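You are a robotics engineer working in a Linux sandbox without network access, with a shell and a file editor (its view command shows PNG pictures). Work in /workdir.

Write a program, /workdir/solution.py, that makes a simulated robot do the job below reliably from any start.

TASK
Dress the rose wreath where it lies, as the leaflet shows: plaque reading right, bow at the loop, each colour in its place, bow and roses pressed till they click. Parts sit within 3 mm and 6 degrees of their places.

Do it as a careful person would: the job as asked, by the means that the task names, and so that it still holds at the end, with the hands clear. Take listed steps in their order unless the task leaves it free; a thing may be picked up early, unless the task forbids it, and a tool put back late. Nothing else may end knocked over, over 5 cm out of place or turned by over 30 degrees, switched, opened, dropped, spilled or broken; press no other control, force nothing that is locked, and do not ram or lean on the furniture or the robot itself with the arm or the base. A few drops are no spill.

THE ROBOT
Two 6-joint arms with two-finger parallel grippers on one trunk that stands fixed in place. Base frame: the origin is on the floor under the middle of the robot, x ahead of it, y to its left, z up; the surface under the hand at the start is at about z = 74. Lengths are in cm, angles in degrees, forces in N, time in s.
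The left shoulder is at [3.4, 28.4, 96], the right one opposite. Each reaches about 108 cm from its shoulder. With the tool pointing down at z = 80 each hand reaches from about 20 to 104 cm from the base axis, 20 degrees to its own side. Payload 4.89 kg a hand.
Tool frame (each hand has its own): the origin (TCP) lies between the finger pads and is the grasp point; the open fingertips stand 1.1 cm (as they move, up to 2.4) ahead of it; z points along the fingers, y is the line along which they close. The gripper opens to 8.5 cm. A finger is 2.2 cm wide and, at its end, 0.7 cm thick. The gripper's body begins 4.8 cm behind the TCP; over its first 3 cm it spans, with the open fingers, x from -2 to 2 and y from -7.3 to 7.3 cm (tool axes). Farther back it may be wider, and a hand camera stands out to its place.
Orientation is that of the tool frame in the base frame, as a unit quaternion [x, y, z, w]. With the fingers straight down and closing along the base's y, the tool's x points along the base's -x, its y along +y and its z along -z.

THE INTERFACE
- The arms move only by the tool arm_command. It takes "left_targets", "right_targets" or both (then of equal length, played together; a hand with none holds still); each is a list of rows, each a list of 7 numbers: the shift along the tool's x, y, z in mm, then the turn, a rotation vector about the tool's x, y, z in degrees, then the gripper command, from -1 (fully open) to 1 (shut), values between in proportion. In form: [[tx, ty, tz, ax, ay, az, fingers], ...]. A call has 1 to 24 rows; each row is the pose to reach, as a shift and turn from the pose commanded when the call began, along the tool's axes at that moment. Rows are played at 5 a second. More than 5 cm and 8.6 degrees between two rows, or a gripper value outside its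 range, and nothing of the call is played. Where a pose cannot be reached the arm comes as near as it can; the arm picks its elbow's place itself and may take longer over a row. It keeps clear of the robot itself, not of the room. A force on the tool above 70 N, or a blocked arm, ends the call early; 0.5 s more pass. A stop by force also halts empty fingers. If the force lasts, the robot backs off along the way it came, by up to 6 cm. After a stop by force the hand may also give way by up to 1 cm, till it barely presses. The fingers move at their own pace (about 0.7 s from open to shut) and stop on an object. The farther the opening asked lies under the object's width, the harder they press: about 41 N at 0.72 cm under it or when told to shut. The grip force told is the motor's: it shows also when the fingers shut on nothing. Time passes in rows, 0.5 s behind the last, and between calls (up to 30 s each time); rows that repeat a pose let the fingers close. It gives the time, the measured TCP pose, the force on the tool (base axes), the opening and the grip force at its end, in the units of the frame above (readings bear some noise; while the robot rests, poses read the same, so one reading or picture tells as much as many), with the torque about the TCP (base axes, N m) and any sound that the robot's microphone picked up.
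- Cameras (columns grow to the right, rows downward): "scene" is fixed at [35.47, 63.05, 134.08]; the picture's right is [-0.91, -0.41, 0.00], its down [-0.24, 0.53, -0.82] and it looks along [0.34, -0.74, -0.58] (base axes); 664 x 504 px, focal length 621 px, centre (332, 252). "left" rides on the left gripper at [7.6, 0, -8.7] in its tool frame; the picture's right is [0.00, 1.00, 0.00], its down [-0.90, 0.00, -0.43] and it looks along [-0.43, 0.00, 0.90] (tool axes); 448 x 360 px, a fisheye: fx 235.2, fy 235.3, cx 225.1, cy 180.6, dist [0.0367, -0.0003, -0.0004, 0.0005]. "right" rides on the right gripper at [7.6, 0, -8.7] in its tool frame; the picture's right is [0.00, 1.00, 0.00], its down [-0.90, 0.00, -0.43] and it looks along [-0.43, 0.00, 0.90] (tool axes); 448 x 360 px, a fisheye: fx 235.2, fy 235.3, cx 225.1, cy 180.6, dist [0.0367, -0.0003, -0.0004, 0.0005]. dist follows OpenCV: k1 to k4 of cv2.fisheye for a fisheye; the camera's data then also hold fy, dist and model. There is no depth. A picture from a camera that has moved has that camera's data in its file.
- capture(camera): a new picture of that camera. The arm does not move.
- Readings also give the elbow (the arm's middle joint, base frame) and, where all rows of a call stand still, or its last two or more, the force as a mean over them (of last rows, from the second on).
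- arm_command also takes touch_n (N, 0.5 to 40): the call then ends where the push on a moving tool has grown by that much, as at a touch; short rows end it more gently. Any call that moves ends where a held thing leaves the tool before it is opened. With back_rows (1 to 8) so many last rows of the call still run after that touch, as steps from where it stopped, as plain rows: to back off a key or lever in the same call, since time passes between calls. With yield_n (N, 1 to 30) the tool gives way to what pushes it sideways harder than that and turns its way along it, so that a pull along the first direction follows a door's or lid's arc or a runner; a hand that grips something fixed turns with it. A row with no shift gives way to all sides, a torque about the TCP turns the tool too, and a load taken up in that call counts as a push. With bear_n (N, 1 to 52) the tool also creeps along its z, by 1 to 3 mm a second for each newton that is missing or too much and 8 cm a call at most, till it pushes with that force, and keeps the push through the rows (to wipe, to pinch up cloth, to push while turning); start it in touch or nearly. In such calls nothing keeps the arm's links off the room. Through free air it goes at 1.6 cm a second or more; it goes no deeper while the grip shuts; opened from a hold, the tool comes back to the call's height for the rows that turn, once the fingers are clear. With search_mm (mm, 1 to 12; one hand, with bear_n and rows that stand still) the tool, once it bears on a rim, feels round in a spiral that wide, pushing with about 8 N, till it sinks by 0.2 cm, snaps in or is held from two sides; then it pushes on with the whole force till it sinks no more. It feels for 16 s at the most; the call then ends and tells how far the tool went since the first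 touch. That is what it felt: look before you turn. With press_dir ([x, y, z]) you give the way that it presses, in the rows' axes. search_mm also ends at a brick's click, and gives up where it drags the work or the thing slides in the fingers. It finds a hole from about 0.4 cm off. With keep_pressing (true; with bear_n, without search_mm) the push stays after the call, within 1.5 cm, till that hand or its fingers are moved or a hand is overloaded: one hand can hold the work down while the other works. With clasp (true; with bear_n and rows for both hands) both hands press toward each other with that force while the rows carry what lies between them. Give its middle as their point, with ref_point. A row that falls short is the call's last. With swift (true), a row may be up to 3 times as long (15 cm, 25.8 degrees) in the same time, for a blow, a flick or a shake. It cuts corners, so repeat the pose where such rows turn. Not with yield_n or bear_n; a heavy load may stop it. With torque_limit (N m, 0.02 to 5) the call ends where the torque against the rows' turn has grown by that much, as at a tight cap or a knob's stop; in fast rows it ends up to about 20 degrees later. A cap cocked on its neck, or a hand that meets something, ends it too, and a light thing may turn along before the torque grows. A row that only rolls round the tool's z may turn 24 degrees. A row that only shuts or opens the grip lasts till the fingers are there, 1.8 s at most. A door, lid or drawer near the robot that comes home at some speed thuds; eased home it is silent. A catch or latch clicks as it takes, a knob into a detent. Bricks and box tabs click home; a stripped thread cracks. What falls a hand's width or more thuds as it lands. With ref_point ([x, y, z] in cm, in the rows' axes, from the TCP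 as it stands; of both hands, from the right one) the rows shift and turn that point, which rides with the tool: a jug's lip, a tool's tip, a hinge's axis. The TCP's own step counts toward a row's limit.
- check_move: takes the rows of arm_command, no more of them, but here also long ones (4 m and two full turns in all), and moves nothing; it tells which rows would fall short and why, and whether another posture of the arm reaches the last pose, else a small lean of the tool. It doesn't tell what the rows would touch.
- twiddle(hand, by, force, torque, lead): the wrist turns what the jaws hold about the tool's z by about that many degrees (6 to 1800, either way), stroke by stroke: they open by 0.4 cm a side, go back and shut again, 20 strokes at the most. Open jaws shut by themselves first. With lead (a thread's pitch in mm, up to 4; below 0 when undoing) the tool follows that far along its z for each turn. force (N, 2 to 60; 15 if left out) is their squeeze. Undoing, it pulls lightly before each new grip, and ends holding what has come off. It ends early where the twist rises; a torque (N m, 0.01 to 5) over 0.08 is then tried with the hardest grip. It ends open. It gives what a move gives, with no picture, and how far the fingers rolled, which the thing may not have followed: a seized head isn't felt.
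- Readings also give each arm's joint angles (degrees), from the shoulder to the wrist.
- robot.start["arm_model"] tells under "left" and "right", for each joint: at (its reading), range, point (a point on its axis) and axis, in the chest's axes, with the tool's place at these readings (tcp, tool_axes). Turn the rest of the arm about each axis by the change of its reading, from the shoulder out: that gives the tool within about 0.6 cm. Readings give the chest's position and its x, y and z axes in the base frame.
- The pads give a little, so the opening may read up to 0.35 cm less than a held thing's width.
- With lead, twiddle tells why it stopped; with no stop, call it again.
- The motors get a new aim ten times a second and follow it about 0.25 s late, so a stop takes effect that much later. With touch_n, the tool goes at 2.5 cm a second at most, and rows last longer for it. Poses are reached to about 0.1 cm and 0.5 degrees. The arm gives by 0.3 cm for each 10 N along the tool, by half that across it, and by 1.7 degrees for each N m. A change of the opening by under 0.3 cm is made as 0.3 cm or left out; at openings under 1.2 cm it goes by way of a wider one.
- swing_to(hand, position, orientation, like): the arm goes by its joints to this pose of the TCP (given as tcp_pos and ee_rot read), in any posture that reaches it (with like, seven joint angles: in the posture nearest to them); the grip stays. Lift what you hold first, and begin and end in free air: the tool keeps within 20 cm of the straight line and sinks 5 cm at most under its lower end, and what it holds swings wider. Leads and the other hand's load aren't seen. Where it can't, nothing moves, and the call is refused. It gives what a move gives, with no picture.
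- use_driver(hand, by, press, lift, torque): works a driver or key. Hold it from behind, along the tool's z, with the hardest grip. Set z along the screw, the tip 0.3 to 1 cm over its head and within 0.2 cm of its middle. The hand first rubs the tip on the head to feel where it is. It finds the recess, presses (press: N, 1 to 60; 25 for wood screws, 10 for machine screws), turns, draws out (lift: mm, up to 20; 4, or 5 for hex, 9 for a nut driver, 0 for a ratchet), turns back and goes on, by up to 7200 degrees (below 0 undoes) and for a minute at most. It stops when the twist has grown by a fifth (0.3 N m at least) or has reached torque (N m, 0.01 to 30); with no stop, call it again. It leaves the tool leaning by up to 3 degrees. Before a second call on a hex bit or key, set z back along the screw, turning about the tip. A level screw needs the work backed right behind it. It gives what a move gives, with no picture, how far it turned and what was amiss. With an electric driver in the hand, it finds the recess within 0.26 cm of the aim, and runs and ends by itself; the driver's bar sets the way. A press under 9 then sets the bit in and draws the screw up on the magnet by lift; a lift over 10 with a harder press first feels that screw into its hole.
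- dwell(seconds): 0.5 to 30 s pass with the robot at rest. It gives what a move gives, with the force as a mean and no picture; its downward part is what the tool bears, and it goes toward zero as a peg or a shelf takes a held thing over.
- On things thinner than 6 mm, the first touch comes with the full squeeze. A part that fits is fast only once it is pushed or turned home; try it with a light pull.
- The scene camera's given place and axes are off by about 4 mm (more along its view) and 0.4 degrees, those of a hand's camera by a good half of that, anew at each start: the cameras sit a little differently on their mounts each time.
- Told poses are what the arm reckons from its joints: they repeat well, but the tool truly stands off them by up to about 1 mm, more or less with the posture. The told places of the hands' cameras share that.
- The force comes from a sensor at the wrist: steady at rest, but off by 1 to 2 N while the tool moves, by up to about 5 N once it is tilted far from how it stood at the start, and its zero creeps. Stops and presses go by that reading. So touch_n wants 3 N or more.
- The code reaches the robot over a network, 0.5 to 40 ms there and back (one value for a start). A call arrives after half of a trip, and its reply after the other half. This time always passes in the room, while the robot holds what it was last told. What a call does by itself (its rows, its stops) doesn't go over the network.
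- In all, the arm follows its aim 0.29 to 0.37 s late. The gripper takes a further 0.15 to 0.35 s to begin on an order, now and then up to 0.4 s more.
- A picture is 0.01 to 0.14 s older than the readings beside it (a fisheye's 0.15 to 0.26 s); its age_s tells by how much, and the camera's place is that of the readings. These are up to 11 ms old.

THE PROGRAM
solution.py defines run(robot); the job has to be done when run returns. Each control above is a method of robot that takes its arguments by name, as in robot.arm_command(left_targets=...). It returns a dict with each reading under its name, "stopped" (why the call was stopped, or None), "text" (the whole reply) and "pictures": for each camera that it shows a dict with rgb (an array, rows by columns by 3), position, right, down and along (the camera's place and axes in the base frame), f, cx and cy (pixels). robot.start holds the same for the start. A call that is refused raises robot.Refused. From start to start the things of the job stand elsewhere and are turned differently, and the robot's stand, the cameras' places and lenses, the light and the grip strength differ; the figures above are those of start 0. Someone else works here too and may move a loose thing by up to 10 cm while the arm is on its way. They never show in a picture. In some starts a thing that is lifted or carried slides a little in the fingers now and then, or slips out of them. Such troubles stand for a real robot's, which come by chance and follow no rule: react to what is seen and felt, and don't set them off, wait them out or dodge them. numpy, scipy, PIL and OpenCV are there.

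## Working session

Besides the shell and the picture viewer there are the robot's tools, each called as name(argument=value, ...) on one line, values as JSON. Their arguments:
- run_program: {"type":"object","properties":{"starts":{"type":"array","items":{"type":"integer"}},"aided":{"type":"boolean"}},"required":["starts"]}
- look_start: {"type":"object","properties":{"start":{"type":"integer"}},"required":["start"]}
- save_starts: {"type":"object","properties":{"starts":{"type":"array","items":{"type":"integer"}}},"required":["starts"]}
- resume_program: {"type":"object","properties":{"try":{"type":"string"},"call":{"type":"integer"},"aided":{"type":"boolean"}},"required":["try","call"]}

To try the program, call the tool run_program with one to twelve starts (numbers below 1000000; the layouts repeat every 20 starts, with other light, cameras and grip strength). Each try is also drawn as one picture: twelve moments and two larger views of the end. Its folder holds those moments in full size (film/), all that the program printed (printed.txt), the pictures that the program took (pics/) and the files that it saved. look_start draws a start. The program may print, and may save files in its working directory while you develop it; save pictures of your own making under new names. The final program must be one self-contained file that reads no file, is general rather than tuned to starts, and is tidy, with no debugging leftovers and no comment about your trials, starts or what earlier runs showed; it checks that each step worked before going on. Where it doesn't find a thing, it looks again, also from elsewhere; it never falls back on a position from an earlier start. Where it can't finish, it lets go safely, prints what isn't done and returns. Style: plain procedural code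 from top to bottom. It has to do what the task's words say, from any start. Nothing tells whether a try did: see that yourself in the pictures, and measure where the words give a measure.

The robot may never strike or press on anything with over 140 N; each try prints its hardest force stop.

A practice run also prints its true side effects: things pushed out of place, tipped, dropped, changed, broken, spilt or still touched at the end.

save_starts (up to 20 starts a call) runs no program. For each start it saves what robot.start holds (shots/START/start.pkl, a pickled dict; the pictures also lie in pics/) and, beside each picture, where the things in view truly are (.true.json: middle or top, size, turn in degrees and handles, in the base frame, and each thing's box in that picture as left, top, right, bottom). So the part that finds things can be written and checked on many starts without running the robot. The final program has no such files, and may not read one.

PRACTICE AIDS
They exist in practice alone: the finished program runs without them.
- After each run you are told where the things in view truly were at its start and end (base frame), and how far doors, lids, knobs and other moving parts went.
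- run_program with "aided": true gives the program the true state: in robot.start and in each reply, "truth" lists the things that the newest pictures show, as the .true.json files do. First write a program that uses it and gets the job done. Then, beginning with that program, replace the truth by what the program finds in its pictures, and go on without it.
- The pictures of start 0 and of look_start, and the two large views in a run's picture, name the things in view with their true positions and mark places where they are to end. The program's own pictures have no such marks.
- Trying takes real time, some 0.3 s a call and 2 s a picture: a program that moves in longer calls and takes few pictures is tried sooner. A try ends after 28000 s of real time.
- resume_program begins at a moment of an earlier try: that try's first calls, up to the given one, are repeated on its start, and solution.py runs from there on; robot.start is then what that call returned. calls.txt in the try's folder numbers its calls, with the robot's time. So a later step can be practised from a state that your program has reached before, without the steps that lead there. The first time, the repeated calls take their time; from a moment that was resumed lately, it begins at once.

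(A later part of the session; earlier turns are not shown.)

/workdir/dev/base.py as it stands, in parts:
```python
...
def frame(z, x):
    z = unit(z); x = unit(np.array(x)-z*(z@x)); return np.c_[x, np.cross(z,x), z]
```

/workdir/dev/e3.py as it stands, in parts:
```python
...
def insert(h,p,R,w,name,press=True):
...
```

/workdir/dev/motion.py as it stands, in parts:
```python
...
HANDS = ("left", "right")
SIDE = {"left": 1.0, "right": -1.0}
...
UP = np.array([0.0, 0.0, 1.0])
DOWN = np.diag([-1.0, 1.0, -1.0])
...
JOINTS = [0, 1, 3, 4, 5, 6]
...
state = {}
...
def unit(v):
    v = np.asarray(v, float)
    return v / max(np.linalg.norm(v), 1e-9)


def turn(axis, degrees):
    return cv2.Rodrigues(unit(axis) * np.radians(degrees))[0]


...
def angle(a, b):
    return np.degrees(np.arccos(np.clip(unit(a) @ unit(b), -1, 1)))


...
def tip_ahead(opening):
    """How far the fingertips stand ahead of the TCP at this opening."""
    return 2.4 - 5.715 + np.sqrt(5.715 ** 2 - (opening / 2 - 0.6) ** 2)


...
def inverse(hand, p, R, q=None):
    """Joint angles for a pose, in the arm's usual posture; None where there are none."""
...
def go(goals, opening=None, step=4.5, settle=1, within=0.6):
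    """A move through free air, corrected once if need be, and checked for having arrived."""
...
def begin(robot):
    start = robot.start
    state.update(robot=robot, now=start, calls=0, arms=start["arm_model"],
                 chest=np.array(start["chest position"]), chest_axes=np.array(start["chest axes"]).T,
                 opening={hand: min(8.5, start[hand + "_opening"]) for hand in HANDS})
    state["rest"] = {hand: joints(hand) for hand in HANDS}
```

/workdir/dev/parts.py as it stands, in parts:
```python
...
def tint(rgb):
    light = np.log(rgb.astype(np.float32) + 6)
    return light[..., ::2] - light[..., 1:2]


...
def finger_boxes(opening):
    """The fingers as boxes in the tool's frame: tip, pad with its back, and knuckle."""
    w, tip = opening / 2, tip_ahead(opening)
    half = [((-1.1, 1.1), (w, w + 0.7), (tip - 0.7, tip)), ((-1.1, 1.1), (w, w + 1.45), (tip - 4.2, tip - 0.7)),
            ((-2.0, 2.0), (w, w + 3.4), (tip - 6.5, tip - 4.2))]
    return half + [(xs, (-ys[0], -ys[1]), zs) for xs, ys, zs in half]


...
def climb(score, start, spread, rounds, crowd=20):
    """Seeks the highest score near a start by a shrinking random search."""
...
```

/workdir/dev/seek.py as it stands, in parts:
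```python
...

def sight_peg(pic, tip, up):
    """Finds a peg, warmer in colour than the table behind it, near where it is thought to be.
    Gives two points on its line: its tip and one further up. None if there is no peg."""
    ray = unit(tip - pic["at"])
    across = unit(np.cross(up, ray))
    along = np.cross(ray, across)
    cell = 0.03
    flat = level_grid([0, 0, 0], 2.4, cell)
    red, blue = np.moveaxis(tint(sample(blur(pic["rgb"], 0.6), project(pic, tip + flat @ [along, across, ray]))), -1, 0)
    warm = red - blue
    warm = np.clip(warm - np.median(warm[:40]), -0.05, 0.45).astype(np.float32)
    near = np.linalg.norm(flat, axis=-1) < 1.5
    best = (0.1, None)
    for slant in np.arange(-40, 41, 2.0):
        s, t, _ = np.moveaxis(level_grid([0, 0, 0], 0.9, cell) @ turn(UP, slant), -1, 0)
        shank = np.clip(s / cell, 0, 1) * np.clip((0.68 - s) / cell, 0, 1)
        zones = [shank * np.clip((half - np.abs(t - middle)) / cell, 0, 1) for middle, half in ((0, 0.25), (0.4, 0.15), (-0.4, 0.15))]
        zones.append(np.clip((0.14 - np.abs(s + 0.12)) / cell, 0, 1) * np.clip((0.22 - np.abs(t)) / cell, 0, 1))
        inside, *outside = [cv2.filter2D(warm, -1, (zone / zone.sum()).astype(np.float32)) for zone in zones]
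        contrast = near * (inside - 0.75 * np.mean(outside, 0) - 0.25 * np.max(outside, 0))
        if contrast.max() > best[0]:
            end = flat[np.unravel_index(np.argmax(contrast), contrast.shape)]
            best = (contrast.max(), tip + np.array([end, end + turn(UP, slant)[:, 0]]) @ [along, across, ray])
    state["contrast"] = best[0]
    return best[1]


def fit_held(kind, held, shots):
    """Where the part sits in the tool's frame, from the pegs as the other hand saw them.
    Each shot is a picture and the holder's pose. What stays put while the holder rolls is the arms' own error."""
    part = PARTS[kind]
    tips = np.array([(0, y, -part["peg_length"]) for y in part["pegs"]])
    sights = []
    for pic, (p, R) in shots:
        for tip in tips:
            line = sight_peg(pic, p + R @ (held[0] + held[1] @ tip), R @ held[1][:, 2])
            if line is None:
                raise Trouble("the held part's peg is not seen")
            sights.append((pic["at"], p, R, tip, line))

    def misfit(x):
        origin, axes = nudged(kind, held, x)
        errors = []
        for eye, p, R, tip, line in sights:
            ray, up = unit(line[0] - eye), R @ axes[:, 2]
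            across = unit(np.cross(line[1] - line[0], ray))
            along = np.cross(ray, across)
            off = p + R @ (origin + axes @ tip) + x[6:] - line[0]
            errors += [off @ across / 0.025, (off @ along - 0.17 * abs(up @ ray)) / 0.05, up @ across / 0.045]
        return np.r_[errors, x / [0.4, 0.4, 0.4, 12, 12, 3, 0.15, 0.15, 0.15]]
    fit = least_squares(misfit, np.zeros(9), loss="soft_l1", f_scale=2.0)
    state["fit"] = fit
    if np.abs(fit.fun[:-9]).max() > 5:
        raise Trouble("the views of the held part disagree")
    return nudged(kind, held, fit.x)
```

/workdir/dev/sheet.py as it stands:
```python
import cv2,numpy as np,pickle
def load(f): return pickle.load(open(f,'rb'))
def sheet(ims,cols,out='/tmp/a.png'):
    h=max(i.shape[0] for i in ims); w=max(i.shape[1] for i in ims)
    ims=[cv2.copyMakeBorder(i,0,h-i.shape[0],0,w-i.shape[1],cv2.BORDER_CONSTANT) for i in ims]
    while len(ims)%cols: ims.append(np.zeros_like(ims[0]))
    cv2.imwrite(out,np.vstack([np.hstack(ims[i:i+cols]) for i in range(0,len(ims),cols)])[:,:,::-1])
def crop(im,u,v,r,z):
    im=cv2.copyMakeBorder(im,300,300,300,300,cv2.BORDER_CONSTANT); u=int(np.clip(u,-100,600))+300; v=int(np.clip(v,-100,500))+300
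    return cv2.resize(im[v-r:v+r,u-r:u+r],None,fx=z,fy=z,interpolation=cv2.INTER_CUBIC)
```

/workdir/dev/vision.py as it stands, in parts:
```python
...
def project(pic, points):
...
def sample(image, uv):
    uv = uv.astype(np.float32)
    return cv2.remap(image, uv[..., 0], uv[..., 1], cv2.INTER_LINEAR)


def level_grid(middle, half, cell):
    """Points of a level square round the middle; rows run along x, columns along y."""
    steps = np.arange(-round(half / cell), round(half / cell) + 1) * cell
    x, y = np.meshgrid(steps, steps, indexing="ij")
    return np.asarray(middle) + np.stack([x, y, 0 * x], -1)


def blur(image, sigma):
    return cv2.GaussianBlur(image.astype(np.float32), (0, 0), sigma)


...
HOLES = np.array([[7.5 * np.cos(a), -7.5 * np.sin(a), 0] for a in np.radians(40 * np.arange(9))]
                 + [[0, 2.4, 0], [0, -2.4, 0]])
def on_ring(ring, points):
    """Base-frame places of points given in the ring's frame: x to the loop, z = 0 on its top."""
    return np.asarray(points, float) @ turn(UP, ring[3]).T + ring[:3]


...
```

View /tmp/a.png

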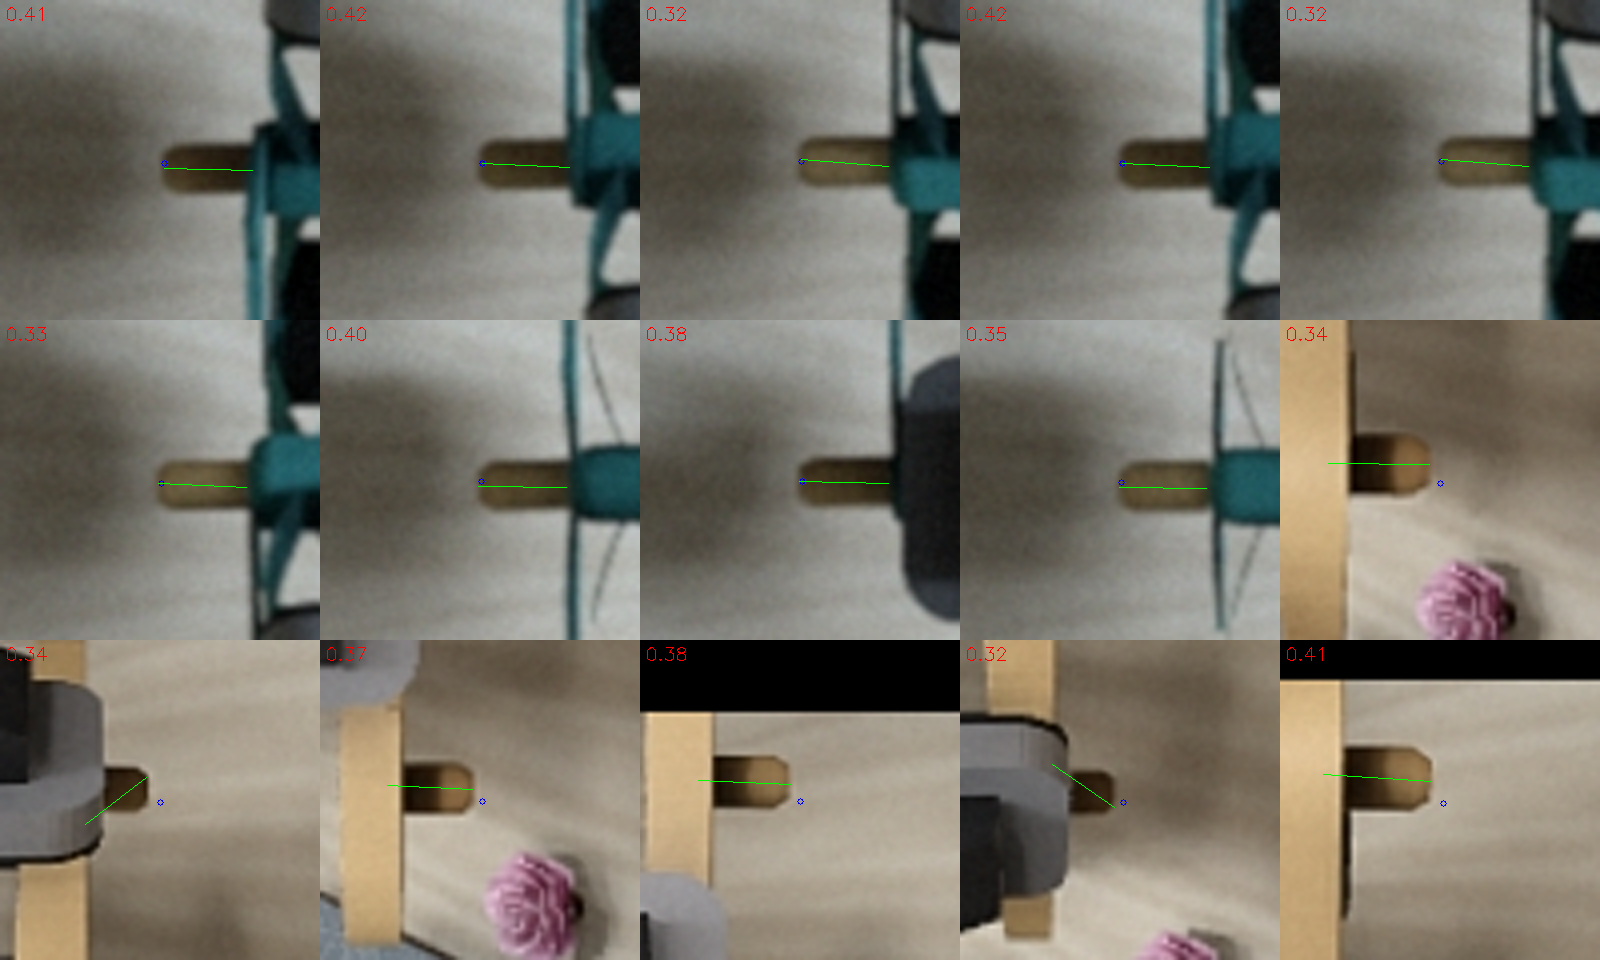

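```bash
cd /workdir/dev; python3 - <<'E'
s=open('seek.py').read()
a=s.index('def sight_peg'); b=s.index('def fit_held')
s=s[:a]+'''def sight_peg(pic, tip, up):
    """Finds a peg, warmer in colour than the table behind it, near where it is thought to be.
    Gives two points on its line: its tip and one further up. None if there is no peg."""
    ray = unit(tip - pic["at"])
    across = unit(np.cross(up, ray))
    plane = np.array([np.cross(ray, across), across, ray])
    cell = 0.03
    flat = level_grid([0, 0, 0], 2.4, cell)
    rgb = sample(blur(pic["rgb"], 0.5), project(pic, tip + flat @ plane))
    warm = tint(rgb) @ np.float32([1, -1])
    warm = np.clip(warm - np.median(warm[:40]), -0.05, 0.45)
    best = (0.12, None)
    for slant in range(-40, 41, 10):
        s, t, _ = np.moveaxis(level_grid([0, 0, 0], 0.9, cell) @ turn(UP, slant), -1, 0)
        zones = [(s > 0) & (s < 0.68) & (abs(t - middle) < half) for middle, half in ((0, 0.25), (0.4, 0.15), (-0.4, 0.15))]
        zones.append((s < 0) & (s > -0.25) & (abs(t) < 0.22))
        inside, *outside = [cv2.filter2D(warm, -1, (zone / zone.sum()).astype(np.float32)) for zone in zones]
        contrast = (inside - 0.75 * np.mean(outside, 0) - 0.25 * np.max(outside, 0)) * (np.linalg.norm(flat, axis=-1) < 1.3)
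        if contrast.max() > best[0]:
            best = (contrast.max(), np.r_[flat[np.unravel_index(np.argmax(contrast), contrast.shape)][:2], slant])
    state["contrast"] = best[0]
    if best[1] is None:
        return None
    shades = blur(np.dstack([np.sqrt(rgb.mean(2)) / 8, warm]), 1.0)
    rim = np.concatenate([box(np.arange(0.15, 0.75, 0.04), (-0.25, 0.25), [0]), box([0], np.arange(-0.12, 0.13, 0.03), [0])])
    outward = 0.04 * np.where(rim[:, :1] > 0, rim * [0, 4, 0], [-1, 0, 0])

    def sharpness(x):
        places = (np.array([rim + outward, rim - outward]) @ turn(UP, x[2]).T)[..., :2] + x[:2]
        outer, inner = sample(shades, places[..., ::-1] / cell + len(flat) // 2)
        return np.tanh(np.linalg.norm(outer - inner, axis=-1) / 0.35).sum()
    _, x = climb(sharpness, best[1], [0.04, 0.04, 5], 25)
    return tip + (np.r_[x[:2], 0] + np.outer([0, 1], turn(UP, x[2])[:, 0])) @ plane


'''+s[b:]
open('seek.py','w').write(s)
E
python3 t11.py
```

```text
bow (-135, -45, 45) [ 0.01 -0.04 -0.02  1.25  0.7  -0.    0.03  0.    0.  ] [ 0.  -0.2  0.9 -0.  -0.1 -0.   0.   0.2  0.8] 0.28852343559265137
bow (-45, 45, 135) [-0.03  0.02 -0.01 -0.84  1.73 -0.    0.02 -0.    0.  ] [ 0.  -0.2  0.3 -0.  -0.  -0.   0.   0.2  0.2] 0.2640049457550049
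bow (-90, 0, 90) [ 0.01 -0.02 -0.01  0.65  1.36 -0.    0.06  0.    0.  ] [ 0.  -0.2  0.3 -0.   0.1 -0.   0.   0.1  0.3] 0.27387332916259766
plaque (-45, 0, 45) [ 0.06  0.02 -0.12 -0.02 -0.91  0.68 -0.12  0.06  0.06] [-0.1 -0.   0.3  0.3 -0.1  0.2 -0.1  0.1  0.1 -0.3 -0.2  0.7 -0.1  0.3  0.3  0.4 -0.1  0.4] 0.6450467109680176
```

View /tmp/a.png

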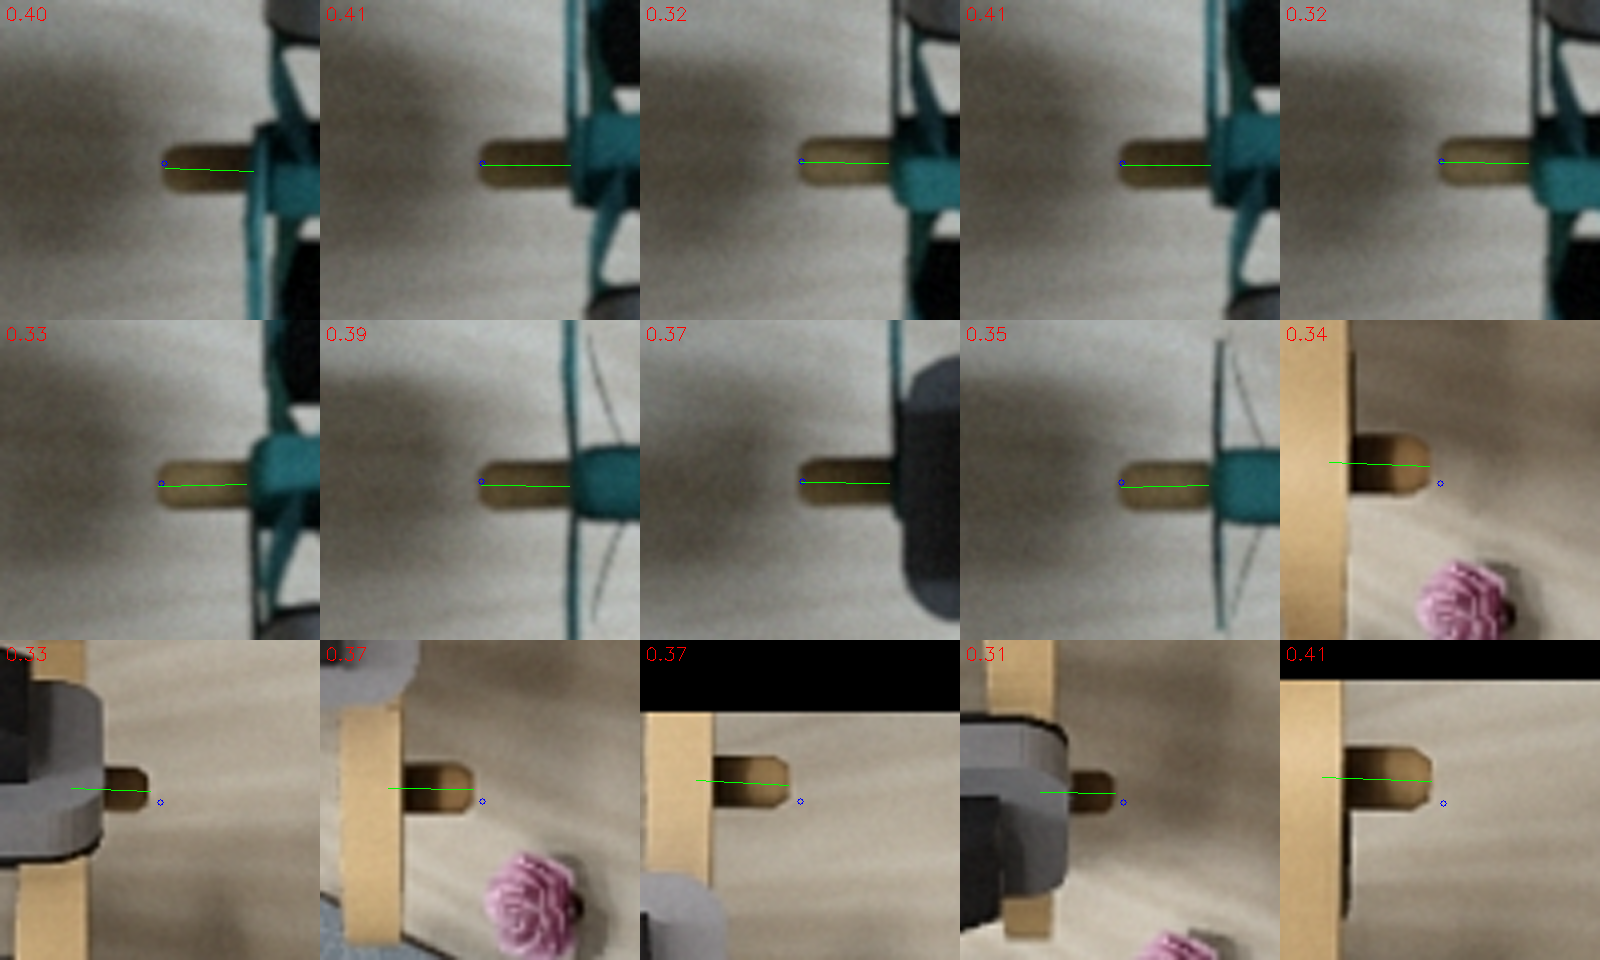

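```bash
cd /workdir/dev
cat > plan.py <<'E'


# ---------------------------------------------------------------- planning
# A solid is (x, y, half length, half width, rounding, top), in the ring's frame.

FIXTURE = [(0, 0, 500, 500, 0, -2.2),                                   # table
           (3, 0, 15, 35, 0, -1.4),                                     # board
           (-3, 18, 5, 4.5, 0, -0.1), (-3, -18, 5, 4.5, 0, -0.1),       # rose holders
           (10, 18, 1.4, 1.4, 0, -0.1), (10, -18, 1.0, 1.6, 0, -0.3),   # rests of bow and plaque
           (0, 0, 0, 0, 9.5, 0), (10.7, 0, 0, 0, 1.7, 0)]               # ring and loop
LEAFLET_FOOT = 19.0
# The leaflet's steps in their order: each part and its place on the ring.
SLOTS = [("plaque", np.zeros(3)), ("bow", HOLES[0])] + [
    (colour, HOLES[k]) for colour, ks in (("pink", (1, 4, 7)), ("yellow", (2, 5, 8)), ("purple", (3, 6))) for k in ks]
# Ways to grip: where the fingers close (0 is along the part's y), on what width and height, how wide they
# open, how much they squeeze, how far their tips should pass that height and how low they may go.
ROSE_GRIPS = [dict(sides=range(0, 360, 15), width=3.4, height=0.95, gape=4.9, squeeze=0.35, bite=0.6, lowest=-0.1, cost=0)]
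GRIPS = {"pink": ROSE_GRIPS, "yellow": ROSE_GRIPS, "purple": ROSE_GRIPS,
         "bow": [dict(sides=(0, 180), width=5.2, height=0.68, gape=6.6, squeeze=0.3, bite=0.45, lowest=-0.15, cost=0),
                 dict(sides=(90, 270), width=1.3, height=0.62, gape=3.0, squeeze=0.45, bite=0.45, lowest=0.1, cost=0.2)],
         "plaque": [dict(sides=(90, 270), width=3.55, height=0.3, gape=5.0, squeeze=0.4, bite=0.3, lowest=-0.15, cost=0),
                    dict(sides=(0, 180), width=7.85, height=0.3, gape=8.5, squeeze=0.4, bite=0.3, lowest=-0.15, cost=0.6)]}
HAND_BOXES = [PALM, ((-4, 4), (-4, 4), (-25, -9)), ((6.3, 9.8), (-1.4, 1.4), (-12, -8)), ((-6, -3), (-1.5, 1.5), (-12.5, -8))]


def hand_points(*openings):
    """Points all over the gripper, in the tool's frame."""
    def fill(sides, spacing):
        return box(*[np.linspace(a, b, int(abs(b - a) / spacing) + 2) for a, b in sides])
    return np.concatenate([fill(sides, 2.5) for sides in HAND_BOXES]
                          + [fill(sides, 0.75 if i % 3 < 2 else 2) for w in openings for i, sides in enumerate(finger_boxes(w))])


def solids(hand):
    """The fixture, the parts that are in place and those that lie about."""
    ring, found = state["ring"][hand], list(FIXTURE)
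    for slot in state["done"]:
        kind, (x, y, _) = SLOTS[slot]
        found += {"plaque": [(x, y, 0.65, 2.8, 1.15, 0.6)],
                  "bow": [(x, y, 0.95, 2.6, 0, 1.2), (x - 1.7, y, 1.5, 2.15, 0, 0.05)]}.get(kind, [(x, y, 0, 0, 1.8, 1.8)])
    for kind, p in state["loose"]:
        x, y, _ = (p - ring[:3]) @ turn(UP, ring[3])
        found.append((x, y, 0, 0, PARTS[kind]["radius"], 1.9))
    return np.array(found)


def room(hand, points, around, above=0.15):
    """The least sideways gap between the points and all that they are not above."""
    ring = state["ring"][hand]
    points = (points - ring[:3]) @ turn(UP, ring[3])
    leaflet = np.min(LEAFLET_FOOT + 0.5 * (points[:, 2] + 2.2) - points[:, 0]) - 0.7
    points = points[points[:, 2] < around[:, 5].max() + above]
    outside = np.abs(points[:, None, :2] - around[:, :2]) - around[:, 2:4]
    gaps = np.linalg.norm(np.maximum(outside, 0), axis=-1) + np.minimum(outside.max(-1), 0) - around[:, 4]
    return gaps[points[:, 2:] < around[:, 5] + above].min(initial=leaflet)


def strain(hand, p, R):
    """What a pose costs the arm: nothing in the middle of its range, infinity beyond it."""
    q = inverse(hand, p, R)
    limits = np.array(state["arms"][hand]["range"])[JOINTS]
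    if q is None or q[2] < 14 or (q < limits[:, 0] + 6).any() or (q > limits[:, 1] - 6).any():
        return np.inf
    return max(0, 32 - q[2]) / 30 + 0.3 * (q[5] / 180) ** 2


def tool_pose(place, held):
    """The tool's pose that puts a held part at this place."""
    R = place[1] @ held[1].T
    return place[0] - R @ held[0], R


def plan_seat(hand, slot, held, grip):
    """The best pose of the tool with the held part in its slot, as (cost, pose)."""
    kind, hole = SLOTS[slot]
    ring, around = state["ring"][hand], solids(hand)
    points = hand_points(grip["width"], min(8.5, grip["width"] + 1))
    best = (np.inf, None)
    for yaw in range(0, 360, 15) if PARTS[kind]["round"] else [0]:
        p, R = tool_pose((on_ring(ring, hole), turn(UP, ring[3] + yaw)), held)
        world = p + points @ R.T
        short = max(0, ring[2] + 0.25 - world[:, 2].min())
        gap = room(hand, world + short * UP, around)
        cost = 2 * max(0, 0.9 - gap)
        if gap > 0.1 and cost < best[0]:
            best = min(best, (cost + strain(hand, p, R), (p, R)), key=lambda option: option[0])
    return best


def grasps(hand, kind, place, tilts):
    """Ways to take the part where it lies, the cheapest first: (cost, grip, tilt, pose, the part in the tool's frame)."""
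    around, options = solids(hand), []
    for grip in GRIPS[kind]:
        points = hand_points(grip["width"], grip["gape"])
        for side, tilt, bite in itertools.product(grip["sides"], tilts, (0.6, 0.45, 0.3, 0.15, 0.05)):
            axes = turn(UP, side) @ turn([0, 1, 0], tilt) @ DOWN
            tip = grip["height"] * UP + bite * axes[:, 2]
            held = axes.T @ (tip_ahead(grip["width"]) * axes[:, 2] - tip), axes.T
            p, R = tool_pose(place, held)
            lean = angle(R[:, 2], -UP)
            if lean > 45 or bite > grip["bite"] or (abs(tilt) < 90 and tip[2] - 1.1 * abs(axes[2, 0]) < grip["lowest"]):
                continue
            gap = room(hand, p + points @ R.T, around)
            if gap > 0.1:
                cost = grip["cost"] + (lean / 35) ** 2 + (1 - bite / grip["bite"]) ** 2 * 2 + 2 * max(0, 0.7 - gap)
                options.append((cost, grip, tilt, (p, R), held))
    return sorted(options, key=lambda option: option[0])


def plan_grasp(hand, slot, place):
    """The best grasp with which the part can go straight into its slot: (grip, pose, held), or None."""
    kind, seats, best = SLOTS[slot][0], {}, (np.inf, None)
    for cost, grip, tilt, goal, held in grasps(hand, kind, place, range(-40, 41, 5)):
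        cost += (tilt / 32) ** 2
        if cost < best[0]:
            cost += strain(hand, *goal)
        if cost < best[0]:
            key = tilt if PARTS[kind]["round"] else tuple(held[1].ravel())
            if key not in seats:
                seats[key] = plan_seat(hand, slot, held, grip)[0]
            best = min(best, (cost + seats[key], (grip, goal, held)), key=lambda option: option[0])
    state["cost"] = best[0]
    return best[1]


def assign(slots):
    """Pairs open slots with loose parts of their kind so that the arms have to stretch least.
    Gives the pair to begin with, as (slot, the part's index in the list of loose ones, hands in order of merit)."""
    def stretch(hand, slot, i):
        places = (on_ring(state["ring"][hand], SLOTS[slot][1]), state["loose"][i][1])
        return sum((np.linalg.norm(p[:2] - [3.4, 40 * SIDE[hand]]) / 80) ** 6 for p in places)
    parts = [i for i, (kind, _) in enumerate(state["loose"]) if kind == SLOTS[slots[0]][0]][:len(slots)]
    pairs = min((list(zip(order, parts)) for order in itertools.permutations(slots)),
                key=lambda pairs: sum(min(stretch(hand, *pair) for hand in HANDS) for pair in pairs))
    slot, i = min(pairs, key=lambda pair: np.linalg.norm(state["loose"][pair[1]][1] - state["ring"]["left"][:3]))
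    return slot, i, sorted(HANDS, key=lambda hand: stretch(hand, slot, i))
E
sed -i '1i import itertools\n' motion.py
cat > t12.py <<'E'
for f in ('motion','vision','parts','seek','plan'): exec(open(f+'.py').read())
from sheet import *; import glob,json,time,sys
np.set_printoptions(precision=1,suppress=True,linewidth=200)
class Rb: pass
def true_place(t,C):
    """approximate pose from the truth record"""
    kind=[k for k in PARTS if k in t['name']][0]; c=np.array(t['centre']); tilt=t['tilt']; R=turn(UP,t['yaw']+90)
    if kind=='bow':
        R=R@(turn([0,1,0],tilt) if tilt>45 else turn([1,0,0],tilt)); off=[-1.1,0,.12]
    elif kind=='plaque':
        R=R@turn([0,1,0],tilt); off=[0,0,-.1]
        rest=C+[10,-18,0]
        if R[:2,2]@(rest-c)[:2]>0: R=turn(UP,t['yaw']+90)@turn([0,1,0],-tilt)
    else:
        off=[0,0,.4]; rel=c-C; blk=np.array([np.clip(rel[0],-8,2),np.sign(rel[1])*np.clip(abs(rel[1]),13.5,22.5)])
        away=rel[:2]-blk; R=turn(UP,np.degrees(np.arctan2(away[1],away[0])))@turn([0,1,0],tilt)
    return kind,(c-R@off,R)
for s in range(20):
    rb=Rb(); rb.start=load(f'../shots/{s}/start.pkl'); begin(rb)
    T={}
    for f in sorted(glob.glob(f'../shots/{s}/pics/*.true.json')):
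        for t in json.load(open(f))['things']: T[(t['name'],tuple(t['centre']))]=t
    T=list(T.values()); C=np.array([t for t in T if 'ring' in t['name']][0]['centre'])+[-1.4,0,.7]
    P=[true_place(t,C) for t in T if any(k in t['name'] for k in('rose','bow','plaque'))]
    state.update(ring={h:np.r_[C,0] for h in HANDS},done=[],loose=[(k,p+R[:,2]*PARTS[k]['middle']) for k,(p,R) in P])
    out=[]; t0=time.time()
    for kind in ('plaque','bow','pink','yellow','purple'):
        while True:
            slots=[i for i,(k,_) in enumerate(SLOTS) if k==kind and i not in state['done']]
            if not slots: break
            slot,i,hands=assign(slots); state['loose'].pop(i); _,place=P.pop(i)
            for h in hands:
                g=plan_grasp(h,slot,place)
                if g: break
            if not g: out.append(f'{kind}!!NONE')
            elif state['cost']>.45 or h!=hands[0]:
                grip,(p,R),held=g; tilt=angle(held[1][:,2],-UP)
                bite=tip_ahead(grip['width'])-(held[0]+held[1]@(grip['height']*UP))[2]
                out.append(f"{kind[:2]}{slot}{h[0]}{'*' if h!=hands[0] else ''} t{angle(place[1][:,2],UP):.0f} w{grip['width']} l{angle(R[:,2],-UP):.0f}+{tilt:.0f} b{bite:.2f} c{state['cost']:.1f}")
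            state['done'].append(slot)
    print(s,'%.0fs'%(time.time()-t0),' | '.join(out),flush=True)
E
timeout 550 python3 t12.py
```

```text
0 7s ye6r t51 w3.4 l26+25 b0.60 c1.2 | pu9l t51 w3.4 l26+25 b0.60 c1.2
1 7s pl0r t0 w7.85 l0+0 b0.30 c0.6 | bo1l t30 w1.3 l20+10 b0.30 c0.9 | pi2r t51 w3.4 l36+15 b0.60 c1.3
2 6s plaque!!NONE | ye7l t51 w3.4 l26+25 b0.60 c1.5 | ye5r t51 w3.4 l36+15 b0.60 c1.3
3 7s pl0l t27 w7.85 l22+5 b0.30 c1.2 | ye5r t51 w3.4 l36+15 b0.60 c1.3
4 7s bow!!NONE | pu9l t51 w3.4 l36+15 b0.60 c1.3
5 7s pl0r t27 w7.85 l12+15 b0.15 c1.7 | bow!!NONE | ye6r t51 w3.4 l26+25 b0.60 c1.2
6 7s bo1l t30 w1.3 l15+15 b0.15 c1.5
7 7s pl0r t0 w7.85 l5+5 b0.30 c1.1 | bo1l t58 w5.2 l18+40 b0.15 c3.7
8 8s plaque!!NONE | bo1l t30 w1.3 l15+15 b0.15 c1.5
9 6s pl0r t27 w7.85 l22+5 b0.30 c1.1 | bo1l t58 w5.2 l18+40 b0.05 c4.7 | ye7l t63 w3.4 l38+25 b0.60 c1.8
10 8s pl0r t0 w7.85 l0+0 b0.30 c0.6 | bo1l t30 w1.3 l20+10 b0.30 c1.0
11 7s pl0l* t27 w7.85 l22+5 b0.30 c1.4 | bo1l t30 w1.3 l20+10 b0.30 c1.0
12 7s pl0r t27 w7.85 l12+15 b0.15 c2.5 | bow!!NONE | pi4l t51 w3.4 l26+25 b0.60 c1.2
13 8s 
14 7s pl0r t0 w3.55 l0+0 b0.30 c0.8 | bo1l t58 w5.2 l28+30 b0.30 c1.8 | pu8r t63 w3.4 l38+25 b0.60 c1.9
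15 7s pl0l t0 w7.85 l0+0 b0.30 c0.8 | bo1l t58 w5.2 l18+40 b0.15 c2.7 | ye6l t51 w3.4 l31+20 b0.45 c1.4
16 7s pl0r t0 w7.85 l0+0 b0.30 c1.1 | ye7l t63 w3.4 l38+25 b0.60 c1.8
17 7s pl0r t0 w7.85 l0+0 b0.30 c0.7
18 6s pl0r t0 w7.85 l0+0 b0.30 c0.6 | bo1l t0 w5.2 l5+5 b0.45 c1.0 | pi2l t51 w3.4 l36+15 b0.60 c1.3 | ye6l t51 w3.4 l36+15 b0.60 c1.3
19 6s plaque!!NONE | bow!!NONE | ye7l t51 w3.4 l19+35 b0.45 c1.6 | pu8r t51 w3.4 l31+20 b0.45 c1.4 | pu9l t51 w3.4 l26+25 b0.60 c1.2
```

```bash
cd /workdir/dev; python3 - <<'E'
src=open('t12.py').read().split("for s in range(20):")[0]; exec(src)
for s,kind in ((2,'plaque'),(8,'plaque'),(19,'plaque'),(4,'bow'),(5,'bow'),(12,'bow'),(19,'bow'),(9,'bow')):
    rb=Rb(); rb.start=load(f'../shots/{s}/start.pkl'); begin(rb)
    T={}
    for f in sorted(glob.glob(f'../shots/{s}/pics/*.true.json')):
        for t in json.load(open(f))['things']: T[(t['name'],tuple(t['centre']))]=t
    T=list(T.values()); C=np.array([t for t in T if 'ring' in t['name']][0]['centre'])+[-1.4,0,.7]
    P=[true_place(t,C) for t in T if any(k in t['name'] for k in('rose','bow','plaque'))]
    state.update(ring={h:np.r_[C,0] for h in HANDS},done=[],loose=[(k,p+R[:,2]*PARTS[k]['middle']) for k,(p,R) in P if k!=kind])
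    place=[p for k,p in P if k==kind][0]; slot=0 if kind=='plaque' else 1; h='right' if kind=='plaque' else 'left'
    print(s,kind,C,place[0]-C,'up',place[1][:,2].round(2),'x',place[1][:,0].round(2))
    G=grasps(h,kind,place,range(-40,41,5))
    for cost,grip,tilt,goal,held in G[:5]: print('   ',round(cost,2),grip['width'],tilt,strain(h,*goal),plan_seat(h,slot,held,grip)[0],inverse(h,*goal))
E
python3 - <<'E'
import sys; sys.path.insert(0,'/workdir/dev')
from sheet import *
import json
ims=[]
for s,k in ((2,'plaque'),(8,'plaque'),(19,'plaque'),(4,'bow'),(5,'bow'),(12,'bow'),(19,'bow'),(9,'bow'),(7,'bow'),(15,'bow')):
    cam='scene'
    t=[t for t in json.load(open(f'/workdir/shots/{s}/pics/000_{cam}.true.json'))['things'] if k in t['name']]
    im=cv2.imread(f'/workdir/shots/{s}/pics/000_{cam}.png')[:,:,::-1]
    b=t[0]['box']; r=45
    ims.append(cv2.putText(crop(im,(b[0]+b[2])/2,(b[1]+b[3])/2,r,150/r).copy(),str(s),(5,25),0,.8,(255,0,0),2))
sheet(ims,5)
E
```

```text
2 plaque [65.9  8.5 76.2] [ 10.9 -15.9  -0.6] up [-0.   0.5  0.9] x [ 0.  -0.9  0.5]
8 plaque [65.9  3.5 76.2] [ 13.2 -21.   -0.6] up [ 0.1 -0.4  0.9] x [ 0.2 -0.9 -0.5]
19 plaque [70.9  8.5 76.2] [ 13.2 -19.9  -0.6] up [ 0.1 -0.5  0.9] x [ 0.1 -0.9 -0.5]
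4 bow [60.9 -1.5 76.2] [11.2 20.7 -0.4] up [-0.3 -0.4  0.9] x [ 0.8 -0.6  0. ]
5 bow [70.9  3.5 76.2] [13.8 15.7 -0.8] up [ 0.8 -0.2  0.5] x [ 0.5 -0.1 -0.8]
12 bow [70.9  3.5 76.2] [13.7 17.7 -0.8] up [0.6 0.6 0.5] x [ 0.4  0.3 -0.8]
19 bow [70.9  8.5 76.2] [11.2 20.6 -0.4] up [-0.4 -0.2  0.9] x [ 0.5 -0.9  0. ]
9 bow [70.9  3.5 76.2] [ 5.1 21.1 -0.8] up [-0.8  0.3  0.5] x [-0.5  0.2 -0.8]
    2.93 5.2 -40 0.24886981251898682 0.0030822352902226654 [  1.2  40.9 100.1 158.2  84.9 163.9]
    2.93 5.2 40 0.002384241464853714 0.24228152407138892 [  1.2  40.9 100.  158.2  84.9 -16. ]
```

View /tmp/a.png

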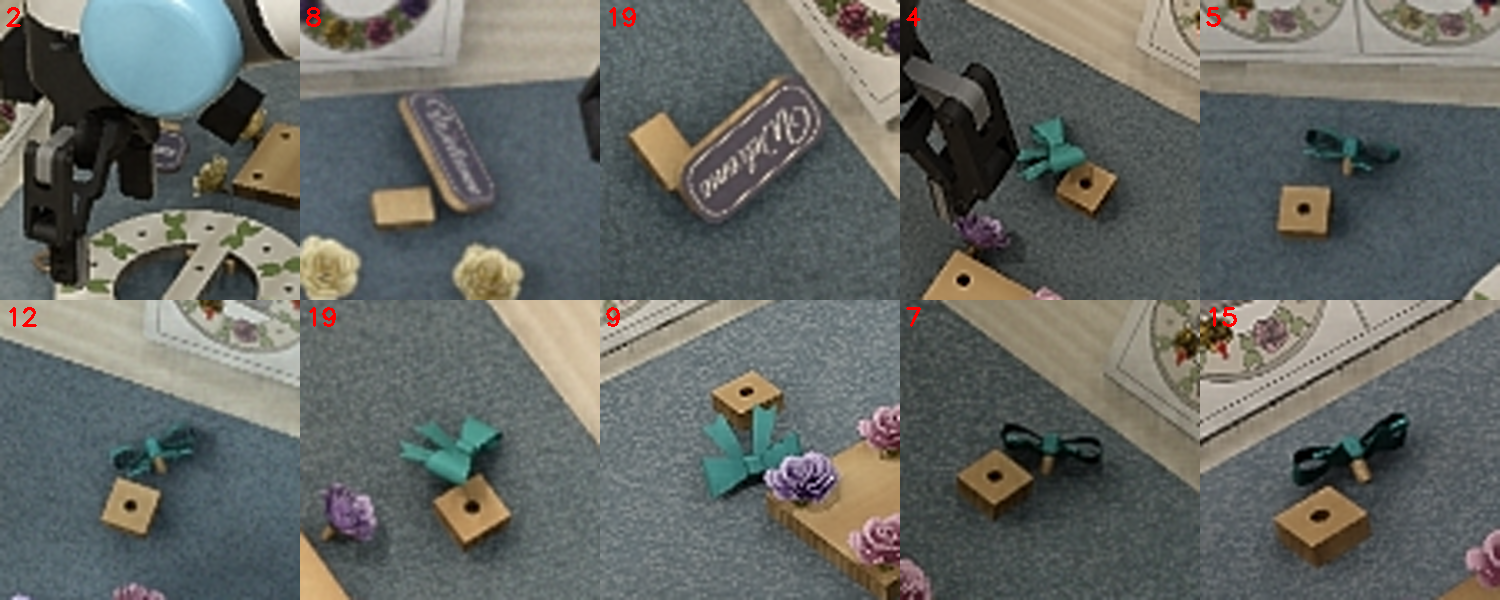

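```bash
cd /workdir/dev; python3 - <<'E'
from sheet import *; import glob,json
for s in range(20):
    T={}
    for f in sorted(glob.glob(f'../shots/{s}/pics/*.true.json')):
        for t in json.load(open(f))['things']: T[t['name']]=t
    C=np.array(T['wreath ring']['centre'])-[1.4,0,0]
    t=T.get('wreath leaflet')
    if t: print(s,(np.array(t['centre'])-C).round(1),t['size'],t['yaw'],t['tilt'],t['foot_top_z'],[k for k in T if not any(w in k for w in('wreath','bow','plaque'))])
for d in sorted(glob.glob('../runs/005_*')):
    ring,fx=load(d+'/cal.pkl'); T={}
    for f in glob.glob(d+'/over*'):
        for t in load(f)['truth']: T[t['name']]=t
    print([(k,(np.array(t['centre'])-ring[:3]).round(1).tolist(),t['size'],t['yaw']) for k,t in T.items() if 'leaflet' in k or not any(w in k for w in('wreath','bow','plaque'))])
E
```

```text
6 [31.1  0.7 11.8] [42.0, 19.3, 26.5] -91.0 0 [74.0, 100.5] []
10 [30.5  1.9 11.8] [42.0, 19.3, 26.5] -88.0 0 [74.0, 100.5] []
16 [29.9 -0.6 11.8] [42.0, 19.3, 26.5] -88.0 0 [74.0, 100.5] ['lace bobbin']
18 [31.  -3.1 11.8] [42.0, 19.3, 26.5] -91.0 0 [74.0, 100.5] ['lace bobbin']
[('wreath leaflet', [30.0, -2.4, 11.1], [42.0, 19.3, 26.5], -90.0), ('floral paper pad', [31.0, 53.5, -0.9], [15.2, 15.2, 0.9], -97.0), ('script paper pad', [31.5, 54.0, -1.8], [15.2, 15.2, 0.9], -86.0), ('lace bobbin', [33.5, -56.0, 2.3], [5.2, 5.2, 9.0], 90.0)]
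[('wreath leaflet', [30.4, 0.1, 11.1], [42.0, 19.3, 26.5], -89.0), ('floral paper pad', [31.0, 53.5, -0.9], [15.2, 15.2, 0.9], -97.0), ('script paper pad', [31.5, 54.0, -1.8], [15.2, 15.2, 0.9], -86.0), ('lace bobbin', [33.5, -56.0, 2.3], [5.2, 5.2, 9.0], 90.0)]
[('wreath leaflet', [31.1, 4.5, 11.1], [42.0, 19.3, 26.5], -90.0), ('floral paper pad', [31.0, 53.5, -0.9], [15.2, 15.2, 0.9], -97.0), ('script paper pad', [31.5, 54.0, -1.8], [15.2, 15.2, 0.9], -86.0), ('lace bobbin', [33.5, -56.0, 2.3], [5.2, 5.2, 9.0], 90.0)]
[('wreath leaflet', [30.2, -2.1, 11.1], [42.0, 19.3, 26.5], -90.0), ('floral paper pad', [31.0, 53.5, -0.9], [15.2, 15.2, 0.9], -97.0), ('script paper pad', [31.5, 54.0, -1.8], [15.2, 15.2, 0.9], -86.0), ('lace bobbin', [33.5, -56.0, 2.3], [5.2, 5.2, 9.0], 90.0)]
[('wreath leaflet', [30.1, 1.4, 11.1], [42.0, 19.3, 26.5], -88.0), ('floral paper pad', [31.0, 53.5, -0.9], [15.2, 15.2, 0.9], -97.0), ('script paper pad', [31.5, 54.0, -1.8], [15.2, 15.2, 0.9], -86.0), ('lace bobbin', [33.5, -56.0, 2.3], [5.2, 5.2, 9.0], 90.0)]
[('wreath leaflet', [30.7, 3.4, 11.2], [42.0, 19.3, 26.5], -89.0), ('floral paper pad', [31.0, 53.5, -0.8], [15.2, 15.2, 0.9], -97.0), ('script paper pad', [31.5, 54.0, -1.7], [15.2, 15.2, 0.9], -86.0), ('lace bobbin', [33.5, -56.0, 2.4], [5.2, 5.2, 9.0], 90.0)]
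```

```bash
cd /workdir/dev; python3 - <<'E'
s=open('plan.py').read()
s=s.replace('LEAFLET_FOOT = 19.0','LEAFLET_FOOT = 19.5').replace("- points[:, 0]) - 0.7","- points[:, 0]) - 0.5")
a=s.index('# Ways to grip'); b=s.index('HAND_BOXES')
s=s[:a]+'''# Ways to grip: the sides from which the fingers close (0 is along the part's y), the width and height of what they
# close on, how wide they open, how much they squeeze, how far their tips should pass that height, how far they
# may be shifted off the middle, and how far the part may hang askew between them.
ROSE_GRIPS = [dict(sides=range(0, 360, 15), width=3.4, height=0.95, gape=4.9, squeeze=0.35, bite=0.6, shift=0, skew=0, cost=0)]
GRIPS = {"pink": ROSE_GRIPS, "yellow": ROSE_GRIPS, "purple": ROSE_GRIPS,
         "bow": [dict(sides=(0, 180), width=5.2, height=0.68, gape=6.6, squeeze=0.3, bite=0.45, shift=0.6, skew=0, cost=0),
                 dict(sides=(90, 270), width=1.3, height=0.62, gape=3.0, squeeze=0.45, bite=0.45, shift=0, skew=0, cost=0.2,
                      over_tails=True)],
         "plaque": [dict(sides=(90, 270), width=3.55, height=0.3, gape=5.0, squeeze=0.4, bite=0.3, shift=2.2, skew=25, cost=0),
                    dict(sides=(0, 180), width=7.85, height=0.3, gape=8.5, squeeze=0.4, bite=0.3, shift=0.6, skew=0, cost=0.6)]}
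'''+s[b:]
a=s.index('def grasps'); b=s.index('def assign')
s=s[:a]+'''def grasps(hand, kind, place, direct):
    """Ways to take the part where it lies, the cheapest first: (cost, grip, pose, the part in the tool's frame).
    Direct ones hold it so that it can go straight into its slot."""
    around, options = solids(hand), []
    for grip in GRIPS[kind]:
        points = hand_points(grip["width"], grip["gape"])
        tilts = range(-40, 41, 5) if direct else range(-180, 180, 10)
        skews = {0} if direct else {0, grip["skew"], -grip["skew"]}
        for side, tilt, skew in itertools.product(grip["sides"], tilts, skews):
            axes = turn(UP, side) @ turn([0, 1, 0], tilt) @ DOWN @ turn([1, 0, 0], skew)
            lean = angle(place[1] @ axes[:, 2], -UP)
            if lean > 45:
                continue
            for bite, shift in itertools.product((0.6, 0.45, 0.3, 0.15), set(grip["shift"] * np.linspace(-1, 1, 5))):
                tip = grip["height"] * UP + axes @ [shift, 0, bite + abs(skew) / 45]
                lowest = tip[2] - 1.1 * abs(axes[2, 0])
                if bite > grip["bite"] or (direct and lowest < -0.15) or ("over_tails" in grip and (lowest < 0.1 or abs(tilt) > 45)):
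                    continue
                held = axes.T @ (tip_ahead(grip["width"]) * axes[:, 2] - tip), axes.T
                p, R = tool_pose(place, held)
                gap = room(hand, p + points @ R.T, around)
                if gap > 0.1:
                    cost = (grip["cost"] + (lean / 35) ** 2 + direct * (tilt / 32) ** 2 + abs(skew) / 40 + 2 * max(0, 0.7 - gap)
                            + 2 * (1 - bite / grip["bite"]) ** 2 + 0.3 * (shift / max(grip["shift"], 0.1)) ** 2)
                    options.append((cost, grip, (p, R), held))
    return sorted(options, key=lambda option: option[0])


def plan_grasp(hand, slot, place, direct):
    """The best grasp within the arm's reach, as (cost, (grip, pose, held))."""
    best = (np.inf, None)
    for cost, grip, goal, held in grasps(hand, SLOTS[slot][0], place, direct)[:40]:
        if cost < best[0] - 0.05:
            cost += strain(hand, *goal)
        if cost < best[0] - 0.05:
            cost += plan_seat(hand, slot, held, grip)[0] if direct else 0
            best = min(best, (cost, (grip, goal, held)), key=lambda option: option[0])
    return best


'''+s[b:]
open('plan.py','w').write(s)
s=open('t12.py').read()
s=s.replace("""off=[-1.1,0,.12]
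""","""off=[-1.1,0,.12]
        if tilt<45 and R[:2,2]@(C+[10,18,0]-c)[:2]>0: R=turn(UP,t['yaw']+90)@turn([1,0,0],-tilt)
""")
a=s.index("            for h in hands:"); b=s.index("            state['done'].append")
s=s[:a]+'''            h=hands[0]
            for direct in (True,False):
                c,g=plan_grasp(h,slot,place,direct)
                if not g: out.append(f'{kind}!!NONE')
                elif (c>.8 and kind in('bow','plaque')) or c>1.7 or not direct:
                    grip,(p,R),held=g; tilt=angle(held[1][:,2],-UP); gc=held[0]+held[1]@(grip['height']*UP)
                    out.append(f"{kind[:2] if direct else 'RELAY'}{h[0]} t{angle(place[1][:,2],UP):.0f} w{grip['width']} l{angle(R[:,2],-UP):.0f}+{tilt:.0f} b{tip_ahead(grip['width'])-gc[2]:.2f} s{gc[0]:.1f} c{c:.1f}")
                if c<2.2: break
'''+s[b:]
open('t12.py','w').write(s)
E
timeout 550 python3 t12.py
```

```text
0 6s 
1 6s bol t30 w1.3 l30+0 b0.45 s0.0 c1.0
2 7s plaque!!NONE | RELAYr t28 w3.55 l9+27 b0.86 s2.2 c1.0
3 7s pll t27 w7.85 l17+10 b0.30 s0.3 c1.2
4 6s bol t30 w1.3 l20+10 b0.30 s0.0 c1.0
5 7s plr t27 w7.85 l17+10 b0.30 s0.3 c1.5 | bol t58 w5.2 l18+40 b0.15 s-0.0 c3.6 | RELAYl t58 w5.2 l2+60 b0.45 s0.0 c0.0
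6 7s bol t30 w1.3 l15+15 b0.15 s-0.0 c1.5
7 7s bol t58 w5.2 l18+40 b0.30 s0.6 c2.5 | RELAYl t58 w5.2 l2+60 b0.45 s0.6 c0.3
8 7s plr t27 w7.85 l7+20 b0.15 s0.3 c2.0 | bol t30 w1.3 l20+10 b0.30 s0.0 c0.9
9 6s plr t27 w7.85 l17+10 b0.30 s-0.3 c1.1 | bow!!NONE | RELAYl t58 w5.2 l2+60 b0.45 s0.3 c0.3 | yel t63 w3.4 l38+25 b0.60 s0.0 c1.8
10 8s bol t30 w1.3 l20+10 b0.30 s0.0 c1.0
11 7s plr t27 w7.85 l12+15 b0.30 s-0.6 c2.2 | RELAYr t27 w7.85 l3+30 b0.30 s-0.0 c0.7 | bol t30 w1.3 l20+10 b0.30 s0.0 c1.0
12 7s plr t27 w7.85 l27+0 b0.30 s0.0 c1.8 | bol t58 w5.2 l18+40 b0.30 s0.3 c2.9 | RELAYl t58 w5.2 l2+60 b0.45 s0.6 c0.4
13 8s 
14 6s bol t58 w5.2 l28+30 b0.30 s0.0 c1.8 | pur t63 w3.4 l33+30 b0.60 s-0.0 c1.9
15 6s pll t0 w7.85 l0+0 b0.30 s0.0 c0.8 | bol t58 w5.2 l18+40 b0.30 s0.3 c2.1
16 6s plr t0 w7.85 l0+0 b0.30 s-0.3 c0.9 | yel t63 w3.4 l33+30 b0.60 s-0.0 c1.8
17 7s 
18 6s 
19 5s plr t27 w7.85 l12+15 b0.30 s0.6 c2.0 | bol t30 w1.3 l30+0 b0.30 s0.0 c1.3
```

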